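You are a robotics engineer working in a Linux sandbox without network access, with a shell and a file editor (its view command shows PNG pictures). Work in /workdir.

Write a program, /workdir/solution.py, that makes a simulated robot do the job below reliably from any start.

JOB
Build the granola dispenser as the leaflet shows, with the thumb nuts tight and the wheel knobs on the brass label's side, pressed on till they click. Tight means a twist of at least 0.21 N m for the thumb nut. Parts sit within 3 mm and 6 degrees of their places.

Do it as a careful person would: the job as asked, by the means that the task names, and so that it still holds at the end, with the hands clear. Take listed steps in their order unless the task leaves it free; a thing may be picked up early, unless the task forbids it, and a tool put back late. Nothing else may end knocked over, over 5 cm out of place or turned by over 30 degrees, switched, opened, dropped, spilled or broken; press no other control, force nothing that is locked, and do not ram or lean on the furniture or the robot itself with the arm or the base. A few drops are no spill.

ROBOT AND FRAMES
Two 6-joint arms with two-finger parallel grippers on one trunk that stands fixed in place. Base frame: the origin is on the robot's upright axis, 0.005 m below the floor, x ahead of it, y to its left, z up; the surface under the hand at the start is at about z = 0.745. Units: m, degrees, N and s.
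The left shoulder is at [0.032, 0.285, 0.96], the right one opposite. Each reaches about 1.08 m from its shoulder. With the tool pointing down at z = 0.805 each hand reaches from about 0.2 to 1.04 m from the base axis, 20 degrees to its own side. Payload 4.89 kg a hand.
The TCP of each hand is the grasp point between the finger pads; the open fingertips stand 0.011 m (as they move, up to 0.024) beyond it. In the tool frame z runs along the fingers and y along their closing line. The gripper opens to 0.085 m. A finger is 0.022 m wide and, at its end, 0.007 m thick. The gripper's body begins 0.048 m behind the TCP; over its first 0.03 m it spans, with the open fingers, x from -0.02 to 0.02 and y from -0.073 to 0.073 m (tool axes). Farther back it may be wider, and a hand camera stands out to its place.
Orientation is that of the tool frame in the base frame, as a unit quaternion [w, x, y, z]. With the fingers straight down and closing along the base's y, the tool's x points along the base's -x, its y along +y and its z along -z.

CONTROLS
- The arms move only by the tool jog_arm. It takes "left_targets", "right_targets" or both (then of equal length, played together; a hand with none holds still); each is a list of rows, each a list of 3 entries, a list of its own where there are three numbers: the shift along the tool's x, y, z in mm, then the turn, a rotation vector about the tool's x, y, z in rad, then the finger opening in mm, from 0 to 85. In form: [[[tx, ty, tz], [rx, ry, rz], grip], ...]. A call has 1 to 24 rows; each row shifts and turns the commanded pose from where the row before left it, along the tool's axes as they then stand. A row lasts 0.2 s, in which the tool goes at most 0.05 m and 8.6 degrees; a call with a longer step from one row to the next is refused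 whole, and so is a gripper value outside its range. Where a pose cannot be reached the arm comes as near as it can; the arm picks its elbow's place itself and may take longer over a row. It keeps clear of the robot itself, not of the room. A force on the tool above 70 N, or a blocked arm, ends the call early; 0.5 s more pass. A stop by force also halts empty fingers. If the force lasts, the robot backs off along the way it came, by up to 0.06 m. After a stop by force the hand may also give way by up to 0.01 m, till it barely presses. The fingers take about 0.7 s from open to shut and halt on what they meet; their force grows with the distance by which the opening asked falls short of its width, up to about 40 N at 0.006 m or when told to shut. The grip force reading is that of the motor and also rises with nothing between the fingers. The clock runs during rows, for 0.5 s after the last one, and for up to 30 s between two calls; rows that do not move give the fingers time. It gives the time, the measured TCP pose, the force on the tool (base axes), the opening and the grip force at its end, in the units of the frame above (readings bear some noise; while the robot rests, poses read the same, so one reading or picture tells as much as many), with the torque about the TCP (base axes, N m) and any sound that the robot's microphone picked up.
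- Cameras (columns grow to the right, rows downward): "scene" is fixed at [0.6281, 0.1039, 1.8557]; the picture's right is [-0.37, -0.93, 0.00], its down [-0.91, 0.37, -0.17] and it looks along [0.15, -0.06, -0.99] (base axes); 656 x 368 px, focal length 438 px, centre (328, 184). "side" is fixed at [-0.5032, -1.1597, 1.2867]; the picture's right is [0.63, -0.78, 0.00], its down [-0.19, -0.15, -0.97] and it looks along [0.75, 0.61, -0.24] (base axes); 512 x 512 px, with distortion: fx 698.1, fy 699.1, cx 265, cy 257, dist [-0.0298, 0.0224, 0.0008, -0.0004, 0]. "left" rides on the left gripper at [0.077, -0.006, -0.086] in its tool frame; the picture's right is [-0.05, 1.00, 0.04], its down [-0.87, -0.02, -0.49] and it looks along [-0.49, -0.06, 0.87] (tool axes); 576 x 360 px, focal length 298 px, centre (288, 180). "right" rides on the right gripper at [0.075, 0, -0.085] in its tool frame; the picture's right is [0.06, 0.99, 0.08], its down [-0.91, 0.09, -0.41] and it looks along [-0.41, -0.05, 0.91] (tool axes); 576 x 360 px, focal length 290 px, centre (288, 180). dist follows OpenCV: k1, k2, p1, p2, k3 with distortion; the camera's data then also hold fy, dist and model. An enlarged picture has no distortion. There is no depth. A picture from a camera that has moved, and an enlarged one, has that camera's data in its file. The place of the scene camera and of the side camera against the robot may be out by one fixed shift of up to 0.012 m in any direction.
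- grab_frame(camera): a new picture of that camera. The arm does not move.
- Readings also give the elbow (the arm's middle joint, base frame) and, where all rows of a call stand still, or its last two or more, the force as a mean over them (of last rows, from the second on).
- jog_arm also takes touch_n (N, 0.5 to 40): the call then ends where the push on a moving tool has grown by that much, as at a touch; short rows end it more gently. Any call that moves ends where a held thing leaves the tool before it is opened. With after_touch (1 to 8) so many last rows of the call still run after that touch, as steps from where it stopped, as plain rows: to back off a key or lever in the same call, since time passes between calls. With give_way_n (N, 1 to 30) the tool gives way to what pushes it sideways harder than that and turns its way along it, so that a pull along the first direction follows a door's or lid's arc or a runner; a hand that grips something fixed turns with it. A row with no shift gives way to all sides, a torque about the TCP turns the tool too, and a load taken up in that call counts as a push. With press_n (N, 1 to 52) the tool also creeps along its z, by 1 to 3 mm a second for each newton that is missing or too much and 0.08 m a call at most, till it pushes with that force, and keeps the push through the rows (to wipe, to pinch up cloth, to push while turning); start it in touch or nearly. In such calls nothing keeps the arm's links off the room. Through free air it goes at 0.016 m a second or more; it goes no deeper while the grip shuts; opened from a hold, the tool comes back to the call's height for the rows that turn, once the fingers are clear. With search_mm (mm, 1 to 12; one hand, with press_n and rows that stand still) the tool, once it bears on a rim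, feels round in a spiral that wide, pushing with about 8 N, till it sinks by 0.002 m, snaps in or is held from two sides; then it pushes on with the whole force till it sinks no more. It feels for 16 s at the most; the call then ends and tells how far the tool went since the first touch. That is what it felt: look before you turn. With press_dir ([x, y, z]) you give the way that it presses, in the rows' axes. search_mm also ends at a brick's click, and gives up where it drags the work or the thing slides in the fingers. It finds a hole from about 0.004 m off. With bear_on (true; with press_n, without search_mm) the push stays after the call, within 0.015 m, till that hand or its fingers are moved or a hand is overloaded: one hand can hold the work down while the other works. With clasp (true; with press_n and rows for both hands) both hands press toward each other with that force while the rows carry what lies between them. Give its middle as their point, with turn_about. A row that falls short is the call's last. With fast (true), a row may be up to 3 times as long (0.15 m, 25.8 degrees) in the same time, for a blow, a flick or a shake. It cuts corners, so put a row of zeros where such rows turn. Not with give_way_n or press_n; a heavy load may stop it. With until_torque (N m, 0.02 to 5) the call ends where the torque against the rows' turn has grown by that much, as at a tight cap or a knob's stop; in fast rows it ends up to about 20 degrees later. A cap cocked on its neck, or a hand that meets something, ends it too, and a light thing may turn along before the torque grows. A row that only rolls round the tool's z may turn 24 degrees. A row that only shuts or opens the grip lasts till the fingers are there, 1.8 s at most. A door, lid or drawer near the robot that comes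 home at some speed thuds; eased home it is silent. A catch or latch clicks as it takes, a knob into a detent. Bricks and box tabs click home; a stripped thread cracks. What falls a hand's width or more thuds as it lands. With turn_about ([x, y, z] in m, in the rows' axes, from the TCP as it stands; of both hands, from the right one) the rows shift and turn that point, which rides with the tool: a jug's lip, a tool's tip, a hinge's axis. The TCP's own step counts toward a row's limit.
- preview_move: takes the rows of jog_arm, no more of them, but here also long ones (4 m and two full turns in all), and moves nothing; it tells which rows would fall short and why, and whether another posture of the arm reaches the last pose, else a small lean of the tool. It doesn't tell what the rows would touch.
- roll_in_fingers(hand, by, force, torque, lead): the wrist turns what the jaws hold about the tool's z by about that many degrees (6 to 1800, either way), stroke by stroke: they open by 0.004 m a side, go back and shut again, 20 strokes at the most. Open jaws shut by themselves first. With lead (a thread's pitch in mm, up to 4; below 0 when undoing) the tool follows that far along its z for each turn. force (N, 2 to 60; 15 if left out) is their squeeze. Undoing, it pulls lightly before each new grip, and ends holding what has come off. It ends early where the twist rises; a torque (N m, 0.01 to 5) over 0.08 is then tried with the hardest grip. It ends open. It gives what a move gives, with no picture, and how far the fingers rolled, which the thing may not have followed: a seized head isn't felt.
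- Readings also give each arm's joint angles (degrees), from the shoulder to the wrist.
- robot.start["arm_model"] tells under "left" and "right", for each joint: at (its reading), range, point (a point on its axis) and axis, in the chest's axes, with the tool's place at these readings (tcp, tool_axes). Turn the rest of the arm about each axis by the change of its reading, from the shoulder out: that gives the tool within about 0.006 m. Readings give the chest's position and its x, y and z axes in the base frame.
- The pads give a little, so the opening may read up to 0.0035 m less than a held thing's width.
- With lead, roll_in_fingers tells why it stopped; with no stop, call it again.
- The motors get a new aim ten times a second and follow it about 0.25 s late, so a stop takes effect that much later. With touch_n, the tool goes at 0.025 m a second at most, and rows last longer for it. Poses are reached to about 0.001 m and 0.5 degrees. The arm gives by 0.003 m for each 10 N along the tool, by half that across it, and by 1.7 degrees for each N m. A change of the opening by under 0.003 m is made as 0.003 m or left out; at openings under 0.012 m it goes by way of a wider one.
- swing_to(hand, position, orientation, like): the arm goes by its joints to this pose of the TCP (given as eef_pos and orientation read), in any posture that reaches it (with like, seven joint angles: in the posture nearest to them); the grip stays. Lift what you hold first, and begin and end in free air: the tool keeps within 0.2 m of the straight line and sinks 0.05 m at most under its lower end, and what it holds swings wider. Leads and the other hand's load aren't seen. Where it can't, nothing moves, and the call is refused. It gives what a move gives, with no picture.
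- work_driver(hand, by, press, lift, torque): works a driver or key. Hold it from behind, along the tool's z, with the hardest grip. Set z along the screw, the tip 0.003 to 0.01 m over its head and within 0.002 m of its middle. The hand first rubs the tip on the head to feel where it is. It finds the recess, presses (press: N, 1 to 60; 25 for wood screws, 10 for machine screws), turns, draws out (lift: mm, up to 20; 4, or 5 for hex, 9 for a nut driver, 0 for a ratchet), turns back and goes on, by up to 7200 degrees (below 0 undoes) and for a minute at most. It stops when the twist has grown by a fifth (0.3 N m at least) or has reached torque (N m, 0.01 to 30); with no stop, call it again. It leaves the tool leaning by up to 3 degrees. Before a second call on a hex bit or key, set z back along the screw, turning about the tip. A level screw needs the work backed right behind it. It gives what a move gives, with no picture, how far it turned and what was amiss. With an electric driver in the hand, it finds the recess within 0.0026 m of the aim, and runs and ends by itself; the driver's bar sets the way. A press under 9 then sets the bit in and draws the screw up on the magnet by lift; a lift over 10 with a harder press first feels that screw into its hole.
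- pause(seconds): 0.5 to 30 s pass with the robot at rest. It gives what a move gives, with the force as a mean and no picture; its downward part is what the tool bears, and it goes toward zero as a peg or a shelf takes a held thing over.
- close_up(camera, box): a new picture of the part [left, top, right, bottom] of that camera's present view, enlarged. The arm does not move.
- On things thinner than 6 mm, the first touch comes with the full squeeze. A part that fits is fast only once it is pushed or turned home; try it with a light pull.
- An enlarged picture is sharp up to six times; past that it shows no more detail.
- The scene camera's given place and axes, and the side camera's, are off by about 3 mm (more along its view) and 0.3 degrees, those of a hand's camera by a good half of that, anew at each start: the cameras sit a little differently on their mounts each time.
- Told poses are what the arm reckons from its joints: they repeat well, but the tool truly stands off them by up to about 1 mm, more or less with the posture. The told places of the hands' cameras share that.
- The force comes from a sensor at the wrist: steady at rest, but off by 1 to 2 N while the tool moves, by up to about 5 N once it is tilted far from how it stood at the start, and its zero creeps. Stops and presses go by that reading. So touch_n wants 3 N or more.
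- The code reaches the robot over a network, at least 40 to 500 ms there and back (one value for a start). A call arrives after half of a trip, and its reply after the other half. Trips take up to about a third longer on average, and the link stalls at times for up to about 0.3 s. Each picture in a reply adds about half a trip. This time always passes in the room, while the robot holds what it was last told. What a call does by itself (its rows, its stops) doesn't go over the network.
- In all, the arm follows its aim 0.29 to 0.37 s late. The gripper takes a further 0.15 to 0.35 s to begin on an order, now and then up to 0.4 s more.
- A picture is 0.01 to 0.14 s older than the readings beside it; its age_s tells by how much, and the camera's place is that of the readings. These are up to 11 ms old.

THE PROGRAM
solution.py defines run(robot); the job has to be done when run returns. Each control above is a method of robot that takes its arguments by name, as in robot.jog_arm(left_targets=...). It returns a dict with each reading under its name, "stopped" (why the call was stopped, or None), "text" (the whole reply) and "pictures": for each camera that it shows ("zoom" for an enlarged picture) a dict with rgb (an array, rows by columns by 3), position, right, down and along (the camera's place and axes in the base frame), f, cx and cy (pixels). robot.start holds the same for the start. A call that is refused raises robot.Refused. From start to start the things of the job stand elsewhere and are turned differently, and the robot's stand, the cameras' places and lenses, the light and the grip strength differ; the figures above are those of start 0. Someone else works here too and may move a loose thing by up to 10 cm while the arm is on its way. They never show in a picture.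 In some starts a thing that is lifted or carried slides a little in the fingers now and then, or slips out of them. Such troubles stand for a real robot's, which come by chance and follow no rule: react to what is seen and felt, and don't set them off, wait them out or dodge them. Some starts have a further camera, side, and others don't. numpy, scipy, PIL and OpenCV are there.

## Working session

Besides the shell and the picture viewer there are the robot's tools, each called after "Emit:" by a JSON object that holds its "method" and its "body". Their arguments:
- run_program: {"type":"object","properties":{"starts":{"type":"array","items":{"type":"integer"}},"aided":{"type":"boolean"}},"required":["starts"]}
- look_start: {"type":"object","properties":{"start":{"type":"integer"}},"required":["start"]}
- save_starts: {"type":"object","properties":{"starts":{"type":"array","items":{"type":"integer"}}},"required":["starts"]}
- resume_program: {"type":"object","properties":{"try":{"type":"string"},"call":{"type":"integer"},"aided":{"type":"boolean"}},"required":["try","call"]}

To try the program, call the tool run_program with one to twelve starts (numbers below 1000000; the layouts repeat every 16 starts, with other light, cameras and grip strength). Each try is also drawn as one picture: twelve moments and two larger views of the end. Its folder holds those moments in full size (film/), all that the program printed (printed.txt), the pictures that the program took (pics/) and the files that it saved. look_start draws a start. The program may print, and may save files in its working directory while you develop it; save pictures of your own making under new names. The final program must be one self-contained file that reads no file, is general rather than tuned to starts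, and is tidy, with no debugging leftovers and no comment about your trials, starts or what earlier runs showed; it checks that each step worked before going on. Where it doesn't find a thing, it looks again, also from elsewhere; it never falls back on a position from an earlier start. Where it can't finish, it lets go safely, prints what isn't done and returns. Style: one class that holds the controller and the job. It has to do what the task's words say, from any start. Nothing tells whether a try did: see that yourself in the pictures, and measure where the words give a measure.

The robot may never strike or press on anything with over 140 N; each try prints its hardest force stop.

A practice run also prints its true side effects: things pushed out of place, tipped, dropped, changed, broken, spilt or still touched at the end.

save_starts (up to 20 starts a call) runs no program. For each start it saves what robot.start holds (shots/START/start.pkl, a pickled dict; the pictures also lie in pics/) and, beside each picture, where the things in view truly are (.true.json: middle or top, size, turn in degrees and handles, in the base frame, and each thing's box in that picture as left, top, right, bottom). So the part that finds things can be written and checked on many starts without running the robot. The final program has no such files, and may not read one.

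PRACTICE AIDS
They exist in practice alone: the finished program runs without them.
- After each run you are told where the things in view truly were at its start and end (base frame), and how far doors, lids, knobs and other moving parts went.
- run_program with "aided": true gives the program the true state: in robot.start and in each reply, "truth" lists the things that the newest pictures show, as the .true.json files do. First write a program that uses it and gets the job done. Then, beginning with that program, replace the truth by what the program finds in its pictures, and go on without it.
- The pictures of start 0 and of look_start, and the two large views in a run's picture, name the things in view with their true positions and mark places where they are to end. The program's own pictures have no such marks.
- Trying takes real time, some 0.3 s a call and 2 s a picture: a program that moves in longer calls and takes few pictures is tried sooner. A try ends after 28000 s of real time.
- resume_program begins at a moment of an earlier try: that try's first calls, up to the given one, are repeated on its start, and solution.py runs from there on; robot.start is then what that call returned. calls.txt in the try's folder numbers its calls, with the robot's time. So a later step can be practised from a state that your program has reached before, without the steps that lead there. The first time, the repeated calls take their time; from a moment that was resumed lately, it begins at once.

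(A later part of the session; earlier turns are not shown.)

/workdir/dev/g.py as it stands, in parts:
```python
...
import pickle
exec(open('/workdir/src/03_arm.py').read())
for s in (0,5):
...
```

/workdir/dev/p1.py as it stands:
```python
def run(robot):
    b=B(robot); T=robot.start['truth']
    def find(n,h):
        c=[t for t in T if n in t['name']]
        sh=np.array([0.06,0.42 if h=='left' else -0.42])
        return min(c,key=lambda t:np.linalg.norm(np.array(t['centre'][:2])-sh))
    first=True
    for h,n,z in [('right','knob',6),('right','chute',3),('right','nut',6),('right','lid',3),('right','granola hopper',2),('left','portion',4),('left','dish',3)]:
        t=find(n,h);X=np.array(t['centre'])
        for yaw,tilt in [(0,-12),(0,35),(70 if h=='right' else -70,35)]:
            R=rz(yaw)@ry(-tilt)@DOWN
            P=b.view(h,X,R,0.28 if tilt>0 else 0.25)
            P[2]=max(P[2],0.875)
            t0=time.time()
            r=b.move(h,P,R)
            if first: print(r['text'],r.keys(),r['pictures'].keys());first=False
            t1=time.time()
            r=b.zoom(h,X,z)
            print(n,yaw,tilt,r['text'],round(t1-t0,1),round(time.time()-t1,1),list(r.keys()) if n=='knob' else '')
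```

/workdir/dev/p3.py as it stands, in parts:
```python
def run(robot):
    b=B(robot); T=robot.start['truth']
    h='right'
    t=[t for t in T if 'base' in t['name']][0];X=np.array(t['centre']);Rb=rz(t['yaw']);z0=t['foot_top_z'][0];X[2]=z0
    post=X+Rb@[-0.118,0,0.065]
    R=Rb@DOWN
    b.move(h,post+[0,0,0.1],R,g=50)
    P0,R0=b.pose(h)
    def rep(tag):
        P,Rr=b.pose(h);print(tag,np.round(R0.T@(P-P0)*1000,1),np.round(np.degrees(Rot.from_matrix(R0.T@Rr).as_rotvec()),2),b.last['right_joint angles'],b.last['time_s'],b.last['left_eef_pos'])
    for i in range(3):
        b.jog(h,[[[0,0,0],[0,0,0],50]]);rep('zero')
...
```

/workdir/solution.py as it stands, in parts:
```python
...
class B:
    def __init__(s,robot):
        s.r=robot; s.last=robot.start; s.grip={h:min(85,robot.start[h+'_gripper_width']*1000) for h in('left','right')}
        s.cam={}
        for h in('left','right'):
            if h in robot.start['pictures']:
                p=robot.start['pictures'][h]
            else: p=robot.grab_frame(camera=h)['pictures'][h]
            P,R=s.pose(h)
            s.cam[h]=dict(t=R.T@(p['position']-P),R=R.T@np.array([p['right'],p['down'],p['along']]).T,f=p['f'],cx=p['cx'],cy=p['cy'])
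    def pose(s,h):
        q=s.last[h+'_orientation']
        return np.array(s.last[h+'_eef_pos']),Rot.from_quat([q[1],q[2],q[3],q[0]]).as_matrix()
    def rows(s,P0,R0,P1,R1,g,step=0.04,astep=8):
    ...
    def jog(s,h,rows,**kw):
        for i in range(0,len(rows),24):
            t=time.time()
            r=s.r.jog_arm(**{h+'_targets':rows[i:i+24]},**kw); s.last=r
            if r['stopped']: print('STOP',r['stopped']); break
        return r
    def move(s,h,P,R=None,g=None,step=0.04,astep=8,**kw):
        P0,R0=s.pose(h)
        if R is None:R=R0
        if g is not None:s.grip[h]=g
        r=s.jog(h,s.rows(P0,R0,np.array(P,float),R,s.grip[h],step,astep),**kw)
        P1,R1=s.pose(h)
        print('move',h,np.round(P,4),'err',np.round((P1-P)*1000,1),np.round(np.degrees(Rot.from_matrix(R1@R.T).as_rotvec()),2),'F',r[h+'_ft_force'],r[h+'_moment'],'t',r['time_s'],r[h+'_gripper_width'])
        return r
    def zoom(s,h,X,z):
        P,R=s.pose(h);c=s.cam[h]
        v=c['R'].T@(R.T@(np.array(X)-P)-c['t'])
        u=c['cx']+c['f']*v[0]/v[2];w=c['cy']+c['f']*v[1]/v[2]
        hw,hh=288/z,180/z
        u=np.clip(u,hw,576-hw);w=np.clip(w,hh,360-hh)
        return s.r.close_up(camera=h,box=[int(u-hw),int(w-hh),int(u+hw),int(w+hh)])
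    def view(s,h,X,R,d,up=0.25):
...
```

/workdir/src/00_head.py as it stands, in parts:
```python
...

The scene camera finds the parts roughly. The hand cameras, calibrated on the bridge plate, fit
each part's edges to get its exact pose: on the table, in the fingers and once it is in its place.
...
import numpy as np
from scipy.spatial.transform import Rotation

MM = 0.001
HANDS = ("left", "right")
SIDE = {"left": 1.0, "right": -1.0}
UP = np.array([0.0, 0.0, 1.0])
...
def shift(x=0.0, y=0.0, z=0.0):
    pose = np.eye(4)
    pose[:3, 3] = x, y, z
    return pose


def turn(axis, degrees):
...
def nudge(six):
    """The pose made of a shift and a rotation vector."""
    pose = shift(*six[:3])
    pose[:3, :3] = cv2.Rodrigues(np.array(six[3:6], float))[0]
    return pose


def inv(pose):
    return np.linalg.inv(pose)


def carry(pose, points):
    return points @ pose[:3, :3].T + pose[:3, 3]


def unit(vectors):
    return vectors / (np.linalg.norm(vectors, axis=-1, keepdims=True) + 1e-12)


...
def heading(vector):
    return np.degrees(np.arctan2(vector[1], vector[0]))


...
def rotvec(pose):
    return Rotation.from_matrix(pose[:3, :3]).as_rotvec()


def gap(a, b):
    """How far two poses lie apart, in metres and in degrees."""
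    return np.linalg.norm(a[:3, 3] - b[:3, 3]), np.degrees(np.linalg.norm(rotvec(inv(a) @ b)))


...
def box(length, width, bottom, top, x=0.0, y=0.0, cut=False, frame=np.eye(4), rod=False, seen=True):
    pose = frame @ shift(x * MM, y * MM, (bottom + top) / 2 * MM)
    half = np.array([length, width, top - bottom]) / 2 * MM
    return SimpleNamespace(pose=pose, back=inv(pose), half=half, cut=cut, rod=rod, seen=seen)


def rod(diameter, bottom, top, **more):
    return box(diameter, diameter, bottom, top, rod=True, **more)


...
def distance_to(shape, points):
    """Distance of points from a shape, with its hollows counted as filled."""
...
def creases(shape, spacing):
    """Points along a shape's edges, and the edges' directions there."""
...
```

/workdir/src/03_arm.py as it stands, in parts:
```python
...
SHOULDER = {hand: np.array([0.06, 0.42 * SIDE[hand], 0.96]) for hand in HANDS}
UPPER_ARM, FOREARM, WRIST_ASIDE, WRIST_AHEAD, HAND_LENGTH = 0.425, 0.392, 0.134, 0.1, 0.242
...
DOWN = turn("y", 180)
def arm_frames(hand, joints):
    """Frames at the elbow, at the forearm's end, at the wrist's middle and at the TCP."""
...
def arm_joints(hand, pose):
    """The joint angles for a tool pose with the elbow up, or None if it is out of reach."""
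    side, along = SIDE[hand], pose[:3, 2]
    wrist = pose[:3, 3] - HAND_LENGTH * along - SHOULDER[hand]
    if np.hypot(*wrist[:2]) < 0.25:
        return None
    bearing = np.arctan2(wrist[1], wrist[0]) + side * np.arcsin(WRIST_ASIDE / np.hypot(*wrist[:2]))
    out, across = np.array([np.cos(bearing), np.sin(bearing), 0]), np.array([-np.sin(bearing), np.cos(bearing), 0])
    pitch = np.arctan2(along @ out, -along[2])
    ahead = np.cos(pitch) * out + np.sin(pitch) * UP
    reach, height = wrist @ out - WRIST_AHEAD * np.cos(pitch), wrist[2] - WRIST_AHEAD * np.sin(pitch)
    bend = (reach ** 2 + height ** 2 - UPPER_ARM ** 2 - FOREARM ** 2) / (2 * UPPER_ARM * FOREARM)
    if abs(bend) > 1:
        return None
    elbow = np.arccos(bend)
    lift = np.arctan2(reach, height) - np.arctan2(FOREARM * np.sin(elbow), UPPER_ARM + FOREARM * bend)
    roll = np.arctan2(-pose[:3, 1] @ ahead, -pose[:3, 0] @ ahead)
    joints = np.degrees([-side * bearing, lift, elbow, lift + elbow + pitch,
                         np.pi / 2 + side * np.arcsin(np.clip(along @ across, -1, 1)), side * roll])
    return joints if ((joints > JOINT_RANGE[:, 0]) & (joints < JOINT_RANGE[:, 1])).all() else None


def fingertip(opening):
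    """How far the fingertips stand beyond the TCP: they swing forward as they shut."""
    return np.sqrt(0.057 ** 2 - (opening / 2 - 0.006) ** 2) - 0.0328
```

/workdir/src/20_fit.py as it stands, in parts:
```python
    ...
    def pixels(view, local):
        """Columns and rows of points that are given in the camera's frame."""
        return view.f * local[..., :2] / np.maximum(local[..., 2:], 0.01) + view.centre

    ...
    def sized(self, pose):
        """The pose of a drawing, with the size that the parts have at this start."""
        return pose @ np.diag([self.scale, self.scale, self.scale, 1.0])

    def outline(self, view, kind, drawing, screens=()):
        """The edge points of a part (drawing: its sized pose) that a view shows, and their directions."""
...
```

View /workdir/v/a.png

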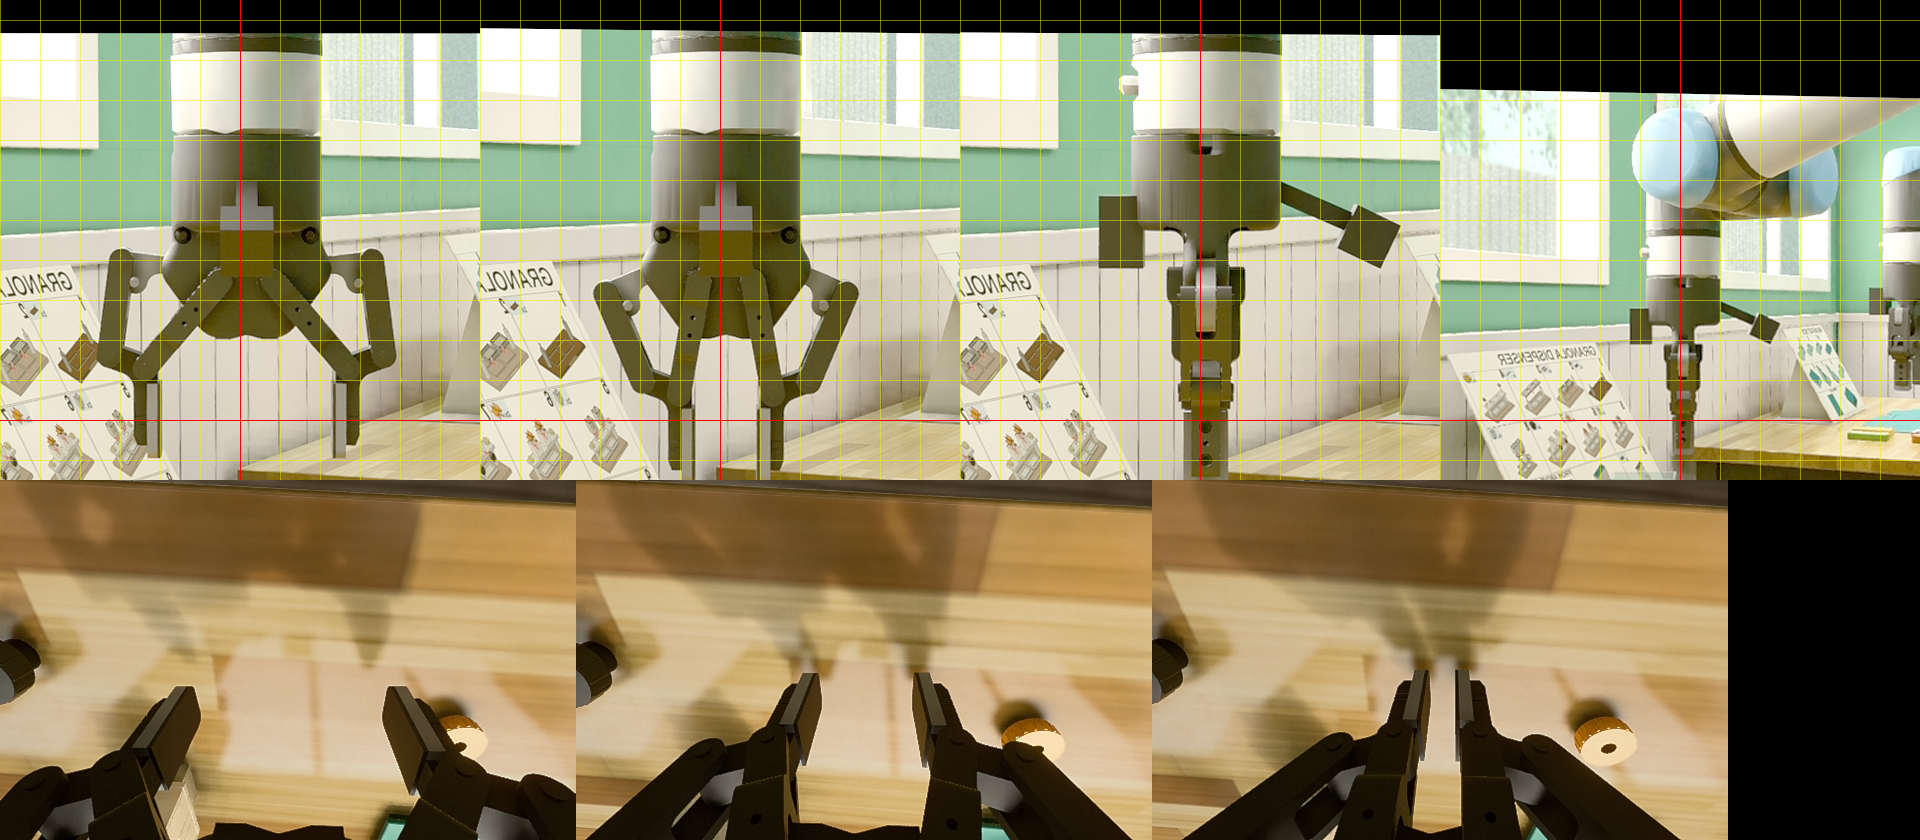

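```bash
cd /workdir; cat >> src/03_arm.py <<'E'
def finger_balls(opening):
    """Balls (x, y, z, radius in the tool frame) that fill the fingers."""
    tip = fingertip(opening)
    # Each row: distance from the tip, from the pad's face and from the finger's middle plane; radius.
    rows = np.array([(3, 3.5, 8, 3.8), (3, 3.5, 2.5, 3.8), (12, 6.5, 5, 7), (21, 6.5, 5, 7), (31, 6.5, 5, 7),
                     (45, 10, 6, 11), (50, 24, 6, 11), (66, 20, 6, 16)]) * MM
    return np.array([(a * x, b * (opening / 2 + y), tip - back, radius)
                     for back, y, x, radius in rows for a in (-1, 1) for b in (-1, 1)])


def finger_screen(opening):
    """The fingers as solids in the tool frame, somewhat enlarged, for what they hide from the hand's camera."""
    tip, face = fingertip(opening) / MM, opening / 2 / MM
    return [box(42, 150, -100, -46)] + [solid for side in (-1, 1) for solid in (
        box(25, 17, tip - 40, tip + 1.5, y=side * (face + 7)), box(32, 40, tip - 62, tip - 36, y=side * (face + 15)))]


# Gripper body, camera and wrist, with some room to spare.
HAND_BALLS = MM * np.array([(0, y, -68, 24) for y in (-54, -28, 28, 54)] + [(0, y, -60, 13) for y in (-12, 12)]
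                           + [(0, 0, -z, 47) for z in (118, 150, 185)] + [(0, 0, -225, 56), (0, 0, -262, 56)]
                           + [(81, 0, -98, 29), (56, 0, -114, 18), (-43, 0, -99, 28)])
HAND_BALLS[:4, 3] = 21 * MM


def arm_balls(hand, joints, opening):
    """Balls in the base frame that fill an arm, the fingers first."""
    elbow, fore, wrist, tool = arm_frames(hand, joints)
    balls = np.concatenate([finger_balls(opening), HAND_BALLS])
    balls[:, :3] = carry(tool, balls[:, :3])
    aside = -SIDE[hand] * WRIST_ASIDE * fore[:3, 1]
    links = [fore[:3, 3] + part * aside for part in (0, 0.5, 1)] + [fore[:3, 3] + aside + 0.05 * fore[:3, 0]]
    links += list(np.linspace(fore[:3, 3], elbow[:3, 3], 7)[1:])
    return np.concatenate([balls, np.c_[links, np.full(len(links), 0.058)]])


E
python3 - <<'E'
import re
p='/workdir/src/03_arm.py';s=open(p).read()
s=s.replace("(0, y, -68, 24)","(0, y, -68, 21)").replace("HAND_BALLS[:4, 3] = 21 * MM\n","")
open(p,'w').write(s)
E
cat > src/05_shapes.py <<'E'
def walls(length, width, bottom, top, thick):
    return ([box(thick, width, bottom, top, x=side * (length - thick) / 2) for side in (-1, 1)]
            + [box(length, thick, bottom, top, y=side * (width - thick) / 2) for side in (-1, 1)])


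# ------------------------------------------------------------------------------------- parts
# Drawn at their largest size, each from the middle of its foot; the wheel from its middle.
# The brass label is on the base's -y side, and the wheel's long axle end points along -y.

BAY, POST = 51, 126
AXLE = turn("x", 90)
DRAWINGS = {
    "base": [box(294, 140, 0, 14, seen=False), box(293, 139, 0.8, 13.2)][:1]
    + [solid for x in (-BAY, BAY) for solid in (box(91, 65, 14, 17, x), box(86, 60, 14, 17, x, cut=True))]
    + [solid for x in (-POST, POST) for solid in (rod(23.6, 14, 82, x=x), rod(8, 82, 106, x=x))],
    "bridge": [box(284, 58, 0, 10)] + [box(35, 31, 0, 10, x, cut=True) for x in (-BAY, BAY)]
    + [rod(9.5, 0, 10, x=x, cut=True) for x in (-POST, POST)],
    "dish": [box(84, 58, 0, 16), box(79, 53, 3, 16, cut=True)],
    "nut": [rod(30, 5, 15), rod(8.5, 5, 15, cut=True)],
    "chute": [box(34, 30, 2, 22), box(54, 44, 22, 76), box(48, 38, 25, 76, cut=True), box(28, 24, 0, 25, cut=True),
              box(9.2, 44, 43.4, 76, cut=True)],
    "wheel": [rod(8, -25.2, 42.8, frame=AXLE), rod(16, -17, 17, frame=AXLE)]
    + [box(41.7, 3, -17, 17, frame=AXLE @ turn("z", angle)) for angle in (0, 60, 120)],
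    "knob": [rod(20, 0, 12), rod(34, 12, 24)],
    "hopper": [box(61, 51, 0, 14.3), box(55, 45, 0, 12, cut=True, seen=False), box(48, 38, 12, 14.3, cut=True),
               box(94, 58, 117.7, 118), box(88, 52, 117.7, 118, cut=True)],
    "lid": [box(87, 51, 0, 6.5, seen=False), box(95.8, 59.6, 6.5, 9.6), box(39.4, 12, 9.6, 27)],
}
DRAWINGS["base"][0] = box(293.4, 139.4, 0.6, 14)
# What the fingers and the arm have to keep off.
BODIES = dict(DRAWINGS, dish=[box(84, 58, 0, 3)] + walls(84, 58, 0, 16, 2.5), nut=[rod(30, 0, 15)],
              wheel=[rod(8, -26, 43, frame=AXLE), rod(42, -17, 17, frame=AXLE)],
              hopper=[box(62, 52, 0, 30), box(94, 58, 30, 60)] + walls(94, 58, 60, 118, 3))
# Height of a drawing's origin when the part rests on the table.
RESTING = dict.fromkeys(DRAWINGS, 0.0) | {"wheel": 18.9}
# Ways to hold a part: turn of the closing line from the part's y, width between the pads, middle of the
# contact (x, y), the heights between which the pads may lie, and a cost; over 5: only to fetch it nearer.
GRIPS = {
    "dish": [(0, 58, 0, 0, 5, 16, 0), (90, 2.5, 40.7, 0, 5, 16, 6)],
    "bridge": [(0, 58, 0, 0, 2, 10, 0)],
    "nut": [(0, 30, 0, 0, 3, 15, 0)],
    "chute": [(90, 54, 0, 0, 50, 76, 0), (0, 44, 0, 0, 50, 76, 0.2)],
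    "wheel": [(0, 69, 0, -8.8, -10, 4, 0), (90, 8, 0, -40, -7, 4, 6)],
    "knob": [(0, 34, 0, 0, 6, 24, 0)],
    "hopper": [(0, 58, 0, 0, 88, 118, 0), (0, 58, 30, 0, 84, 118, 1), (90, 3, 45.5, 0, 94, 118, 6)],
    "lid": [(0, 12, 0, 0, 12, 27, 0), (90, 40, 0, 0, 12, 27, 1)],
}


E
cat > src/10_motion.py <<'E'
class DispenserBuilder:
    """The controller and the job. A step that can't be done raises RuntimeError."""

    def __init__(self, robot):
        self.robot = robot
        self.state = dict(robot.start)
        self.opening = {hand: min(self.width(hand), 0.085) for hand in HANDS}
        self.held = dict.fromkeys(HANDS)
        self.lenses = robot.start["pictures"]
        self.mount = {hand: inv(self.tool(hand)) @ self.camera_pose(self.lenses[hand]) for hand in HANDS}
        self.lens_error = {camera: np.eye(4) for camera in self.lenses}
        self.edges = {kind: creases(shape, 1.6 * MM) for kind, shape in DRAWINGS.items()}
        self.corners = {kind: creases(shape, 7 * MM)[0] for kind, shape in BODIES.items()}
        self.scale = 0.967
        self.table = 0.74
        self.things = []
        self.barrier = np.zeros((0, 3))

    # ------------------------------------------------------------------------------- readings

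    def call(self, control, **arguments):
        reply = getattr(self.robot, control)(**arguments)
        self.state.update(reply)
        return reply

    def tool(self, hand):
        pose = shift(*self.state[hand + "_eef_pos"])
        pose[:3, :3] = Rotation.from_quat(np.roll(self.state[hand + "_orientation"], -1)).as_matrix()
        return pose

    def joints(self, hand):
        return np.delete(self.state[hand + "_joint angles"], 2)

    def width(self, hand):
        return self.state[hand + "_gripper_width"]

    def force(self, hand):
        return np.array(self.state[hand + "_ft_force"])

    def at(self, x=0.0, y=0.0, z=0.0):
        """A shift given in the drawings' measures."""
        return shift(*np.array([x, y, z]) * self.scale * MM)

    # ------------------------------------------------------------------------------ clearance

    def room_around(self, balls, things):
        """The least distance from balls to any of the things."""
        least = 0.1
        for thing in things:
            local = carry(inv(self.sized(thing.pose)), balls[:, :3])
            corners = self.corners[thing.kind]
            near = np.maximum(local - corners.max(0), corners.min(0) - local).max(1) < balls[:, 3] + 0.04
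            if near.any():
                least = min(least, (distance_to(BODIES[thing.kind], local[near]) * self.scale - balls[near, 3]).min())
        return least

    def room(self, hand, joints, opening, things, load=None):
        """The least distance of an arm and its load from the things, the other arm and the furniture."""
        balls = arm_balls(hand, joints, opening)
        if (balls[:, 2] - balls[:, 3]).min() < self.table - 1.0 * MM:
            return -1.0
        if load is not None:
            corners = carry(arm_frames(hand, joints)[3] @ self.sized(load.in_hand), self.corners[load.kind])
            balls = np.concatenate([balls, np.c_[corners, np.zeros(len(corners))]])
        other = self.other(hand)
        fixed = np.concatenate([arm_balls(other, self.joints(other), self.width(other)),
                                np.c_[self.barrier, np.zeros(len(self.barrier))]])
        fixed = fixed[np.linalg.norm(fixed[:, :3] - balls[0, :3], axis=1) < 0.55]
        apart = cdist(balls[:, :3], fixed[:, :3]) - balls[:, 3:] - fixed[:, 3]
        return min(self.room_around(balls, things), apart.min(initial=0.1))

    @staticmethod
    def other(hand):
        return HANDS[1 - HANDS.index(hand)]

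    def standing(self, *but):
        """The things that are in no hand."""
        left_out = list(self.held.values()) + list(but)
        return [thing for thing in self.things if not any(thing is one for one in left_out)]

    # --------------------------------------------------------------------------------- moving

    def jog(self, hand, poses, still=0, **options):
        """Leads a hand through poses, one to a row, and stays for some more rows. Gives the last reply."""
        rows, before = [], self.tool(hand)
        for pose in poses:
            step = inv(before) @ pose
            rows.append([(step[:3, 3] / MM).tolist(), rotvec(step).tolist(), float(self.opening[hand] / MM)])
            before = pose
        rows += [[[0, 0, 0], [0, 0, 0], float(self.opening[hand] / MM)]] * still
        for first in range(0, len(rows), 24):
            reply = self.call("jog_arm", **{hand + "_targets": rows[first:first + 24]}, **options)
            if reply["stopped"]:
                break
        return reply

    @staticmethod
    def line(start, goal, step, angle=6.0):
        """Poses along the straight way from start to goal."""
        length, degrees = gap(start, goal)
        count = int(max(length / step, degrees / angle)) + 1
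        change = inv(start) @ goal
        six = np.r_[change[:3, 3], rotvec(change)]
        return [start @ nudge(six * i / count) for i in range(1, count + 1)]

    def slide(self, hand, goal, step=0.015, still=0, **options):
        return self.jog(hand, self.line(self.tool(hand), goal, step), still, **options)

    def settle(self, hand, goal, points=np.zeros((1, 3)), within=0.4 * MM):
        """Brings a hand to a pose, correcting it till the points (tool frame) are close to their places."""
        self.slide(hand, goal, still=2)
        for _ in range(5):
            if np.linalg.norm(carry(self.tool(hand), points) - carry(goal, points), axis=1).max() < within:
                break
            miss = inv(self.tool(hand)) @ goal
            self.jog(hand, [self.tool(hand) @ nudge(0.7 * np.r_[miss[:3, 3], rotvec(miss)])], still=1)

    def set_fingers(self, hand, opening):
        opening = float(np.clip(opening, 0, 0.085))
        if abs(opening - self.opening[hand]) > 0.5 * MM:
            self.opening[hand] = opening
            self.jog(hand, [], still=2)

    def raised(self, hand, pose, height):
        """The pose lifted to a height, and drawn toward the shoulder as far as the arm needs."""
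        inward = unit((SHOULDER[hand] - pose[:3, 3]) * [1, 1, 0])
        for back in np.arange(0, 0.2, 0.01):
            lifted = shift(*(back * inward + max(height - pose[2, 3], 0) * UP)) @ pose
            joints = arm_joints(hand, lifted)
            if joints is not None and (joints[2] > 20 or height <= pose[2, 3]):
                return lifted
        return pose

    def route(self, hand, goal):
        """Poses that lead up, across over everything on the table, and down to the goal."""
        start, load, things = self.tool(hand), self.held[hand], self.standing()
        hang = 0.03 if load is None else np.linalg.norm(carry(self.sized(load.in_hand), self.corners[load.kind])[:, ::2], axis=1).max()
        hang = min(hang, 0.125 if load is not None and load.kind == "hopper" else 0.09 if load is not None and load.kind == "chute" else 0.045)
        best, best_room = None, -np.inf
        for height in self.table + hang + np.array([0.14, 0.19, 0.24, 0.30, 0.36]):
            over_start, over_goal = self.raised(hand, start, height), self.raised(hand, goal, height)
            first, last = arm_joints(hand, over_start), arm_joints(hand, over_goal)
            if last is None:
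                continue
            first = self.joints(hand) if first is None else first
            fine = np.linspace(first, last, 25)
            frames = [arm_frames(hand, joints)[3] for joints in fine]
            pace = np.array([gap(a, b) for a, b in zip(frames, frames[1:])]).max(0) / (0.036, 7.5)
            across = np.linspace(first, last, int(24 * pace.max()) + 2)
            least = min(self.room(hand, joints, self.width(hand), things, load) for joints in across)
            if least > best_room + 2 * MM:
                best_room = least
                best = (self.line(start, over_start, 0.025) + [arm_frames(hand, joints)[3] for joints in across[1:]]
                        + self.line(over_goal, goal, 0.025))
            if least > 0.025:
                break
        if best_room < 2 * MM:
            raise RuntimeError(f"the {hand} arm has no clear way")
        return best

    def travel(self, hand, goal):
        """Takes a hand to a pose in free air."""
        reply = self.jog(hand, self.route(hand, goal), still=2)
        if not reply["stopped"] and gap(self.tool(hand), goal)[0] > 2 * MM:
            reply = self.slide(hand, goal, still=2)
        if reply["stopped"] or gap(self.tool(hand), goal)[0] > 6 * MM:
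            raise RuntimeError(f"the {hand} arm didn't arrive: {reply['stopped']}")

    def park(self, hand):
        """Takes an arm back to its own side, clear of the table and of the scene camera's view."""
        rest = shift(0.27, 0.74 * SIDE[hand], 1.08) @ turn("z", 60 * SIDE[hand]) @ DOWN
        if gap(self.tool(hand), rest)[0] > 0.02:
            self.travel(hand, rest)

E
sed -i 's/^from scipy.spatial.transform import Rotation/from scipy.spatial.distance import cdist\nfrom scipy.spatial.transform import Rotation/' src/00_head.py
cat > src/15_look.py <<'E'
    # ------------------------------------------------------------------------------- pictures

    @staticmethod
    def camera_pose(picture):
        pose = shift(*picture["position"])
        pose[:3, :3] = Rotation.from_matrix(np.array([picture["right"], picture["down"], picture["along"]]).T).as_matrix()
        return pose

    def snap(self, camera, points=None):
        """A new view from a camera, enlarged as far as the given points allow."""
        lens = self.lenses[camera]
        size = np.array(lens["rgb"].shape[1::-1])
        part = 1.0
        if points is not None:
            pose = self.tool(camera) @ self.mount[camera] if camera in HANDS else self.camera_pose(lens)
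            whole = SimpleNamespace(f=lens["f"], centre=np.array([lens["cx"], lens["cy"]]))
            where = np.clip(self.pixels(whole, carry(inv(pose @ self.lens_error[camera]), points)), 0, size)
            part = max((np.ptp(where, axis=0) / size).max(), 1 / 6)
        if part > 0.9:
            picture = self.call("grab_frame", camera=camera)["pictures"][camera]
        else:
            corner = np.clip((where.min(0) + where.max(0) - part * size) / 2, 0, size * (1 - part))
            frame = [int(value) for value in (*corner, *(corner + part * size))]
            picture = self.call("close_up", camera=camera, box=frame)["pictures"]["zoom"]
        told = self.camera_pose(picture)
        view = SimpleNamespace(told=told, pose=told @ self.lens_error[camera], f=picture["f"], screens=[],
                               centre=np.array([picture["cx"], picture["cy"]]) - 0.5,
                               image=cv2.GaussianBlur(np.asarray(picture["rgb"], np.float32), (0, 0), 0.7))
        if camera in HANDS:
            view.tool = told @ inv(self.mount[camera])
            view.screens.append((finger_screen(self.width(camera)), view.tool))
        return view

    def around(self, kind, pose, margin):
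        """Points that enclose a part with a margin."""
        corners = carry(self.sized(pose), self.corners[kind])
        return np.concatenate([corners + margin * way for way in np.concatenate([np.eye(3), -np.eye(3)])[[0, 1, 3, 4]]])

    @staticmethod
    def edge_maps(image):
        """For eight directions, how clearly an edge of that direction passes at or next to each pixel."""
        slope_x, slope_y = (cv2.Sobel(image, cv2.CV_32F, *order) / 8 for order in ((1, 0), (0, 1)))
        xx, yy, xy = (slope_x ** 2).sum(2), (slope_y ** 2).sum(2), (slope_x * slope_y).sum(2)
        contrast = np.sqrt(xx + yy) / (image.mean(2) + 40)
        strength, doubled = contrast ** 2 / (contrast ** 2 + 0.06 ** 2), np.arctan2(-2 * xy, yy - xx)
        maps = []
        for direction in np.arange(8) * np.pi / 4:
            match = cv2.dilate((strength * np.maximum(np.cos(doubled - direction), 0) ** 2).astype(np.float32), np.ones((3, 3)))
            maps.append(cv2.GaussianBlur(match, (0, 0), 0.7) - 0.5 * cv2.blur(match, (21, 21)))
        return np.array(maps)

    def search(self, view, kind, poses, shifts, screens=()):
        """Tries each pose with each shift (base frame). Gives the one that suits the picture's edges best, and how well."""
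        depth = np.linalg.norm(carry(self.sized(poses[0]), self.edges[kind][0]).mean(0) - view.pose[:3, 3])
        shrink = min(1.0, depth / view.f / (0.7 * MM))
        maps = self.edge_maps(cv2.resize(view.image, None, fx=shrink, fy=shrink, interpolation=cv2.INTER_AREA))
        maps[:, [0, -1]] = maps[:, :, [0, -1]] = 0
        limit = np.array(maps.shape[:0:-1]) - 1
        local_shifts = (shifts @ view.pose[:3, :3]).astype(np.float32)
        best, best_score = poses[0], -1.0
        for pose in poses:
            points, along = self.outline(view, kind, self.sized(pose), screens)
            if len(points) < 15:
                continue
            chosen = np.linspace(0, len(points) - 1, min(len(points), 130)).astype(int)
            to_camera = inv(view.pose) @ self.sized(pose)
            local = carry(to_camera, points[chosen])
            tangent = self.pixels(view, carry(to_camera, (points + MM * along)[chosen])) - self.pixels(view, local)
            direction = np.round(heading(tangent.T) / 22.5).astype(int) % 8
            where = (self.pixels(view, local.astype(np.float32) + local_shifts[:, None]) + 0.5) * shrink
            where = np.clip(where, 0, limit).astype(int)
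            scores = maps[direction, where[..., 1], where[..., 0]].mean(1)
            if scores.max() > best_score:
                best, best_score = shift(*shifts[scores.argmax()]) @ pose, scores.max()
        return best, best_score

    @staticmethod
    def grid(first, second, reach, step=1.4 * MM):
        """Shifts along two directions that fill a circle."""
        steps = np.arange(-int(reach / step), int(reach / step) + 1) * step
        return np.array([a * first + b * second for a in steps for b in steps if np.hypot(a, b) <= reach])

    def refine(self, views, kind, pose, spread, screens=(), reaches=(2.0, 1.2, 0.8, 0.5)):
        """Fits a part's pose; spread is how far it may be off along (mm) and about (degrees) its own axes."""
        spread = np.r_[np.array(spread[:3]) * MM, np.radians(spread[3:])]
        six, share, _ = self.fit(views, kind, lambda x, view: inv(view.pose) @ self.sized(pose @ nudge(x)),
                                 spread, screens, reaches)
        return pose @ nudge(six), share

    def locate(self, view, kind, pose, reach, swing, screens=(), height=0.7):
        """Finds a standing part within reach (m) and swing (degrees) of a pose. Gives its pose and the share of its edges seen."""
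        step = np.degrees(1.6 * MM / np.abs(self.corners[kind][:, :2]).max())
        count = 0 if kind in ("nut", "knob") else int(swing / step)
        centre = shift(*pose[:3, 3])
        poses = [centre @ turn("z", i * step) @ inv(centre) @ pose for i in range(-count, count + 1)]
        rough, _ = self.search(view, kind, poses, self.grid(*np.eye(3)[:2], reach), screens)
        return self.refine([view], kind, rough, (3, 3, height, 0.05, 0.05, 3), screens)

    def viewpoint(self, hand, point, bearing, lean, distance):
        """The tool pose from which the hand's camera looks at a point along a bearing, leaning from straight down."""
        sight = unit(self.mount[hand][:3, :3] @ [0, -0.2, 1])
        pose = turn("z", bearing) @ turn("y", np.degrees(np.arctan2(-sight[0], sight[2])) - lean) @ DOWN
        pose[:3, 3] = point - pose[:3, :3] @ (self.mount[hand][:3, 3] + distance * sight)
        return pose

    def free(self, hand, pose, margin=0.02):
        """Whether the hand, as it is, can stand at a pose."""
        joints = arm_joints(hand, pose)
        return (joints is not None and joints[2] > 12
                and self.room(hand, joints, self.width(hand), self.standing(), self.held[hand]) > margin)

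    def calibrate(self, hand, thing, first):
        """Looks at a part from all round to learn how the camera sits, the table's height and the parts' size."""
        out = heading(thing.pose[:3, 3] - SHOULDER[hand])
        views, mounts = [], []
        for bearing, lean, distance in ((0, 5, 0.36), (0, 10, 0.23), (-75, 40, 0.27), (10, 48, 0.27), (85, 40, 0.27), (155, 25, 0.27)):
            tries = (self.viewpoint(hand, thing.pose[:3, 3], out + SIDE[hand] * bearing * part, lean + more, distance + back)
                     for part in (1, 0.75, 0.5) for more in (0, -15, 15, -30, 30) for back in (0, 0.05, 0.1))
            pose = next((pose for pose in tries if self.free(hand, pose, 0.03)), None)
            if pose is not None:
                self.travel(hand, pose)
                views.append(self.snap(hand, self.around(thing.kind, thing.pose, 0.025)))
                mounts.append(inv(self.tool(hand)) @ views[-1].told)
        pose, _ = self.locate(views[0], thing.kind, thing.pose, 0.025, 4, height=10)
        self.pose0 = pose

        def to_camera(x, view):
            return inv(view.told @ nudge(x[:6])) @ self.sized(pose @ nudge(x[6:12])) @ np.diag([1 + x[12]] * 3 + [1])

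        spread = [0.002] * 3 + [0.003] * 3 + [0.01, 0.01, 0.01, 0.001, 0.001, 0.03] + [0.03]
        x, share, doubt = self.fit(views, thing.kind, to_camera, spread, reaches=(8, 6, 4, 3, 2, 1.2, 0.8, 0.5))
        print("calibrate", hand, len(views), np.round(x * 1000, 2), round(share, 2), np.round(doubt * 1000, 2))
        self.lens_error[hand] = nudge(x[:6])
        offsets = [inv(self.mount[hand]) @ mount for mount in mounts]
        self.mount[hand] = self.mount[hand] @ nudge(np.mean([np.r_[one[:3, 3], rotvec(one)] for one in offsets], 0))
        thing.pose = pose @ nudge(x[6:12])
        print("scale", self.scale * (1 + x[12]), "pose", thing.pose[:3, 3], heading(thing.pose[:3, 0]))
        self.scale *= 1 + x[12] * (1 if first else 0.5)
        self.table += (thing.pose[2, 3] - self.table) * (1 if first else 0.5)

E
cat > dev/harness.py <<'E'


# ---- development harness ----
import pickle, time, base64, zlib, os
np.set_printoptions(precision=2, suppress=True, linewidth=170)
KINDS = {'granola dispenser base':'base','bridge plate':'bridge','crumb dish':'dish','thumb nut':'nut','granola chute':'chute','portion wheel':'wheel','wheel knob':'knob','granola hopper':'hopper','hopper lid':'lid'}
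STD = ('time_s','eef_pos','orientation','ft_force','moment','gripper_width','grasp_force','joint angles','elbow','chest ','joints allow','mean force','times; it has')
class Proxy:
    def __init__(s, robot, n0=0):
        s.r = robot; s.start = robot.start; s.Refused = robot.Refused; s.n = n0; s.log = open('log.txt', 'w'); s.rec = []; s.truth = None
    def __getattr__(s, name):
        def f(**kw):
            s.n += 1
            try: r = getattr(s.r, name)(**kw)
            except s.Refused as e:
                print(s.n, name, 'REFUSED', e, file=s.log, flush=True); raise
            if r.get('pictures') and r.get('truth'): s.truth = r['truth']
            hs = [h for h in HANDS if h + '_targets' in kw or kw.get('hand') == h]
            d = {k: (len(v) if k.endswith('targets') else (np.round(v, 2).tolist() if isinstance(v, (list, float)) else v)) for k, v in kw.items()}
            extra = ' | '.join(l for l in r['text'].split('\n') if not any(k in l for k in STD))
            print(s.n, name, d, r.get('time_s', ''), *[f"{h[0]} {r[h+'_eef_pos']} F{r[h+'_ft_force']} M{r[h+'_moment']} w{r[h+'_gripper_width']} g{r[h+'_grasp_force']}" for h in hs if h + '_eef_pos' in r], extra, file=s.log, flush=True)
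            return r
        return f
def pp(T):
    return f"[{T[0,3]*1000:.1f} {T[1,3]*1000:.1f} {T[2,3]*1000:.1f} | " + ' '.join(f'{a:.2f}' for a in Rotation.from_matrix(T[:3,:3]).as_euler('xyz', degrees=True)) + ']'
import builtins, warnings
warnings.filterwarnings('ignore')
LOG = [None]
def print(*a, **k):
    builtins.print(*a, **k)
    if 'file' not in k and LOG[0]: builtins.print('   #', *a, file=LOG[0], flush=True)
def note(*a):
    if LOG[0]: builtins.print('   #', *a, file=LOG[0], flush=True)
class Dev(DispenserBuilder):
    def __init__(self, robot, state=None):
        if state:
            self.__dict__.update(pickle.loads(zlib.decompress(base64.b64decode(state))))
            for l in self.lenses.values(): l['rgb'] = np.zeros(l['rgb'])
            self.robot = Proxy(robot, self.ncall)
            self.edges = {kind: creases(shape, 1.6 * MM) for kind, shape in DRAWINGS.items()}
            self.corners = {kind: creases(shape, 7 * MM)[0] for kind, shape in BODIES.items()}
            LOG[0] = self.robot.log
        else:
            p = Proxy(robot); LOG[0] = p.log
            super().__init__(p)
        self.nfit = 0
    def checkpoint(self, tag):
        d = {k: v for k, v in self.__dict__.items() if k not in ('robot', 'edges', 'corners')}
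        d['state'] = {k: v for k, v in self.state.items() if k not in ('pictures', 'truth')}
        d['lenses'] = {c: dict(l, rgb=l['rgb'].shape) for c, l in self.lenses.items()}
        d['ncall'] = self.robot.n
        open(f'ck_{self.robot.n:04d}.txt', 'wb').write(base64.b64encode(zlib.compress(pickle.dumps(d))))
        note('checkpoint', self.robot.n, tag)
    def snap(self, camera, points=None):
        v = super().snap(camera, points); v.n = self.robot.n; return v
    def fit(self, views, kind, to_camera, spread, screens=(), reaches=(3.0, 1.5, 0.8, 0.5)):
        x, share, doubt = super().fit(views, kind, to_camera, spread, screens, reaches)
        for v in views:
            T = to_camera(x, v); im = np.clip(v.image[:, :, ::-1], 0, 255).astype(np.uint8).copy()
            p, a = self.outline(v, kind, v.pose @ T, screens)
            for u in self.pixels(v, carry(T, p))[::2]: cv2.circle(im, tuple((u * 16).astype(int).tolist()), 8, (255, 0, 255), -1, cv2.LINE_AA, 4)
            cv2.putText(im, f'{kind} {share:.2f}', (3, 28), 0, 0.5, (0, 255, 255), 1)
            self.nfit += 1
            cv2.imwrite(f'f_{v.n:04d}_{self.nfit:03d}_{kind}.jpg', im)
        note('fit', kind, [v.n for v in views], 'share %.2f' % share, pp(views[0].pose @ to_camera(x, views[0])), 'x', x[:6] * 1000, 'doubt', doubt[:6] * 1000)
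        return x, share, doubt
    def from_truth(self, truth):
        self.things = []
        base = [t for t in truth if 'base' in t['name']][0]
        self.table = base['foot_top_z'][0]; self.scale = base['size'][0] / 0.294
        for t in truth:
            k = KINDS[t['name']]
            P = shift(*t['centre'][:2], self.table) @ turn('z', t['yaw']) @ self.at(0, 8.8 if k == 'wheel' else 0, RESTING[k])
            self.things.append(SimpleNamespace(kind=k, pose=P, placed=k == 'base', in_hand=None))
E
cat > dev/mk.sh <<'E'
#!/bin/bash
# usage: mk.sh script.py [checkpoint]
cd /workdir; cat src/*.py dev/harness.py > solution.py
if [ -n "$2" ]; then echo "STATE='$(cat $2)'" >> solution.py; else echo "STATE=None" >> solution.py; fi
cat $1 >> solution.py; python3 -m py_compile solution.py
E
chmod +x dev/mk.sh
cat > dev/c1.py <<'E'
def run(robot):
    d = Dev(robot); d.from_truth(robot.start['truth'])
    print(len(d.things), 'true', d.scale, d.table)
    for h in HANDS: d.park(h)
    r = d.call('grab_frame', camera='scene'); d.from_truth(r['truth']); print(len(d.things))
    for i in range(3):
        for j in range(3):
            d.call('close_up', camera='scene', box=[int(i*656/3), int(j*368/3), int((i+1)*656/3), int((j+1)*368/3)])
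    if len(d.things) < 16: d.from_truth(robot.start['truth'])
    br = [t for t in d.things if t.kind == 'bridge'][0]
    for h in HANDS:
        t0=time.time()
        d.calibrate(h, br, h == 'left'); d.park(h); print(time.time()-t0)
E
dev/mk.sh dev/c1.py
```

```text
(no output)
```

Emit:
{"method": "run_program", "body": {"starts": [11,9], "aided": true}}

```text
start 11: the program ran to its end; ended at 107 s after 46 calls; force stops 0; side effects: none; picture: runs/009_start11/film.png
truly, at the start (base frame, m): granola dispenser base middle [0.818, 0.09, 0.783], turned -92.0 degrees; bridge plate middle [0.649, 0.192, 0.736], turned 109.0 degrees; crumb dish middle [0.663, 0.527, 0.739], turned 79.0 degrees; granola chute middle [0.958, 0.205, 0.768], turned -53.0 degrees; portion wheel middle [0.69, 0.435, 0.749], turned -61.0 degrees; granola hopper middle [0.805, 0.576, 0.789], turned 53.0 degrees; hopper lid middle [0.805, -0.27, 0.744], turned -165.0 degrees; crumb dish middle [0.803, -0.13, 0.739], turned -133.0 degrees; granola chute middle [1.024, 0.025, 0.768], turned 176.0 degrees; portion wheel middle [0.853, 0.377, 0.749], turned 33.0 degrees; granola hopper middle [0.976, -0.274, 0.789], turned -142.0 degrees; hopper lid middle [0.971, 0.12, 0.744], turned -154.0 degrees; thumb nut middle [0.738, 0.275, 0.738], turned -145.0 degrees; wheel knob middle [0.569, 0.445, 0.742], turned 137.0 degrees; thumb nut middle [0.861, -0.32, 0.738], turned 89.0 degrees; wheel knob middle [0.696, -0.269, 0.742], turned -81.0 degrees
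truly, at the end (base frame, m): granola dispenser base middle [0.818, 0.09, 0.783], turned -92.0 degrees; bridge plate middle [0.649, 0.192, 0.736], turned 109.0 degrees; crumb dish middle [0.663, 0.527, 0.739], turned 79.0 degrees; granola chute middle [0.958, 0.205, 0.768], turned -53.0 degrees; portion wheel middle [0.69, 0.435, 0.749], turned -61.0 degrees; granola hopper middle [0.805, 0.576, 0.789], turned 53.0 degrees; hopper lid middle [0.805, -0.27, 0.744], turned -165.0 degrees; crumb dish middle [0.803, -0.13, 0.739], turned -133.0 degrees; granola chute middle [1.024, 0.025, 0.768], turned 176.0 degrees; portion wheel middle [0.853, 0.377, 0.749], turned 33.0 degrees; granola hopper middle [0.976, -0.274, 0.789], turned -142.0 degrees; hopper lid middle [0.971, 0.12, 0.744], turned -154.0 degrees; thumb nut middle [0.738, 0.275, 0.738], turned -145.0 degrees; wheel knob middle [0.569, 0.445, 0.742], turned 137.0 degrees; thumb nut middle [0.861, -0.32, 0.738], turned 89.0 degrees; wheel knob middle [0.696, -0.269, 0.742], turned -81.0 degrees
16 true 0.9897959183673469 0.731
16
calibrate left 6 [-1.11 -1.38  1.58  1.62 -0.34 -0.52  0.09  1.93 -2.14  0.11  0.13 -0.22  2.42] 0.93 [0.27 0.33 1.11 0.8  1.18 2.03 0.09 0.04 0.16 0.94 0.69 2.26 4.28]
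scale 0.9921931232833893 pose [0.65 0.19 0.73] 108.50610339323254
29.77559804916382
calibrate right 6 [-0.87 -1.58 -0.56 -1.15  0.07  0.24 -1.24  1.01  0.62 -0.2   0.22 -0.62 -0.11] 0.91 [0.28 0.36 1.09 0.67 1.2  1.94 0.07 0.04 0.22 0.94 0.71 2.16 4.09]
scale 0.9920845330991488 pose [0.65 0.19 0.73] 108.7218041644493
36.535653591156006

start 9: the program ran to its end; ended at 109 s after 49 calls; force stops 0; side effects: none; picture: runs/009_start9/film.png
truly, at the start (base frame, m): granola dispenser base middle [0.956, 0.328, 0.783], turned -168.0 degrees; bridge plate middle [0.68, 0.185, 0.735], turned -78.0 degrees; crumb dish middle [0.827, 0.765, 0.738], turned -143.0 degrees; granola chute middle [0.923, 0.641, 0.768], turned -57.0 degrees; portion wheel middle [1.007, 0.074, 0.749], turned -83.0 degrees; granola hopper middle [0.939, 0.53, 0.788], turned -57.0 degrees; hopper lid middle [0.881, 0.01, 0.743], turned -135.0 degrees; crumb dish middle [0.964, -0.183, 0.738], turned -174.0 degrees; granola chute middle [0.75, -0.165, 0.768], turned 64.0 degrees; portion wheel middle [0.662, 0.51, 0.749], turned 107.0 degrees; granola hopper middle [0.838, 0.137, 0.788], turned 89.0 degrees; hopper lid middle [0.813, 0.584, 0.743], turned 154.0 degrees; thumb nut middle [0.775, 0.435, 0.738], turned 6.0 degrees; wheel knob middle [0.84, 0.462, 0.742], turned -28.0 degrees; thumb nut middle [0.83, -0.232, 0.738], turned 145.0 degrees; wheel knob middle [0.794, -0.064, 0.742], turned -147.0 degrees
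truly, at the end (base frame, m): granola dispenser base middle [0.956, 0.328, 0.783], turned -168.0 degrees; bridge plate middle [0.68, 0.185, 0.735], turned -78.0 degrees; crumb dish middle [0.827, 0.765, 0.738], turned -143.0 degrees; granola chute middle [0.923, 0.641, 0.768], turned -57.0 degrees; portion wheel middle [1.007, 0.074, 0.749], turned -83.0 degrees; granola hopper middle [0.939, 0.53, 0.788], turned -57.0 degrees; hopper lid middle [0.881, 0.01, 0.743], turned -135.0 degrees; crumb dish middle [0.964, -0.183, 0.738], turned -174.0 degrees; granola chute middle [0.75, -0.165, 0.768], turned 64.0 degrees; portion wheel middle [0.662, 0.51, 0.749], turned 107.0 degrees; granola hopper middle [0.838, 0.137, 0.788], turned 89.0 degrees; hopper lid middle [0.813, 0.584, 0.743], turned 154.0 degrees; thumb nut middle [0.775, 0.435, 0.738], turned 6.0 degrees; wheel knob middle [0.84, 0.462, 0.742], turned -28.0 degrees; thumb nut middle [0.83, -0.232, 0.738], turned 145.0 degrees; wheel knob middle [0.794, -0.064, 0.742], turned -147.0 degrees
16 true 0.9863945578231292 0.73
16
calibrate left 6 [-1.5   0.38 -0.07 -0.2  -0.8  -0.92  2.07 -0.31 -1.45  0.22  0.17  0.8   6.41] 0.92 [0.28 0.34 0.97 0.77 1.2  1.92 0.07 0.05 0.15 0.95 0.71 2.14 3.78]
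scale 0.9927171997481244 pose [0.68 0.19 0.73] -78.20263781029949
30.95249891281128
calibrate right 6 [ -0.18   0.24  -1.66   2.97   0.77  -0.24   1.89  -3.25   6.71   0.32  -0.04   0.83 -16.87] 0.91 [0.26 0.36 0.99 0.72 1.1  2.01 0.07 0.04 0.21 0.95 0.77 2.2  3.39]
scale 0.975968619010891 pose [0.68 0.19 0.73] -78.19827064686798
37.43081831932068
```

Emit:
{"method": "save_starts", "body": {"starts": [18,19,20,21,22,23,24,25,26,27,29,30,31,33,34,35,36,37,38,39]}}

```text
shots/18: start.pkl, pics/000_scene.true.json, pics/000_right.true.json, pics/000_left.true.json, pics/000_side.true.json
shots/19: start.pkl, pics/000_scene.true.json, pics/000_right.true.json, pics/000_left.true.json, pics/000_side.true.json
shots/20: start.pkl, pics/000_scene.true.json, pics/000_right.true.json, pics/000_left.true.json, pics/000_side.true.json
shots/21: start.pkl, pics/000_scene.true.json, pics/000_right.true.json, pics/000_left.true.json, pics/000_side.true.json
shots/22: start.pkl, pics/000_scene.true.json, pics/000_right.true.json, pics/000_left.true.json, pics/000_side.true.json
shots/23: start.pkl, pics/000_scene.true.json, pics/000_right.true.json, pics/000_left.true.json, pics/000_side.true.json
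shots/24: start.pkl, pics/000_scene.true.json, pics/000_right.true.json, pics/000_left.true.json, pics/000_side.true.json
shots/25: start.pkl, pics/000_scene.true.json, pics/000_right.true.json, pics/000_left.true.json, pics/000_side.true.json
shots/26: start.pkl, pics/000_scene.true.json, pics/000_right.true.json, pics/000_left.true.json, pics/000_side.true.json
shots/27: start.pkl, pics/000_scene.true.json, pics/000_right.true.json, pics/000_left.true.json, pics/000_side.true.json
shots/29: start.pkl, pics/000_scene.true.json, pics/000_right.true.json, pics/000_left.true.json, pics/000_side.true.json
shots/30: start.pkl, pics/000_scene.true.json, pics/000_right.true.json, pics/000_left.true.json, pics/000_side.true.json
shots/31: start.pkl, pics/000_scene.true.json, pics/000_right.true.json, pics/000_left.true.json, pics/000_side.true.json
shots/33: start.pkl, pics/000_scene.true.json, pics/000_right.true.json, pics/000_left.true.json, pics/000_side.true.json
shots/34: start.pkl, pics/000_scene.true.json, pics/000_right.true.json, pics/000_left.true.json, pics/000_side.true.json
shots/35: start.pkl, pics/000_scene.true.json, pics/000_right.true.json, pics/000_left.true.json, pics/000_side.true.json
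shots/36: start.pkl, pics/000_scene.true.json, pics/000_right.true.json, pics/000_left.true.json, pics/000_side.true.json
shots/37: start.pkl, pics/000_scene.true.json, pics/000_right.true.json, pics/000_left.true.json, pics/000_side.true.json
shots/38: start.pkl, pics/000_scene.true.json, pics/000_right.true.json, pics/000_left.true.json, pics/000_side.true.json
shots/39: start.pkl, pics/000_scene.true.json, pics/000_right.true.json, pics/000_left.true.json, pics/000_side.true.json
```

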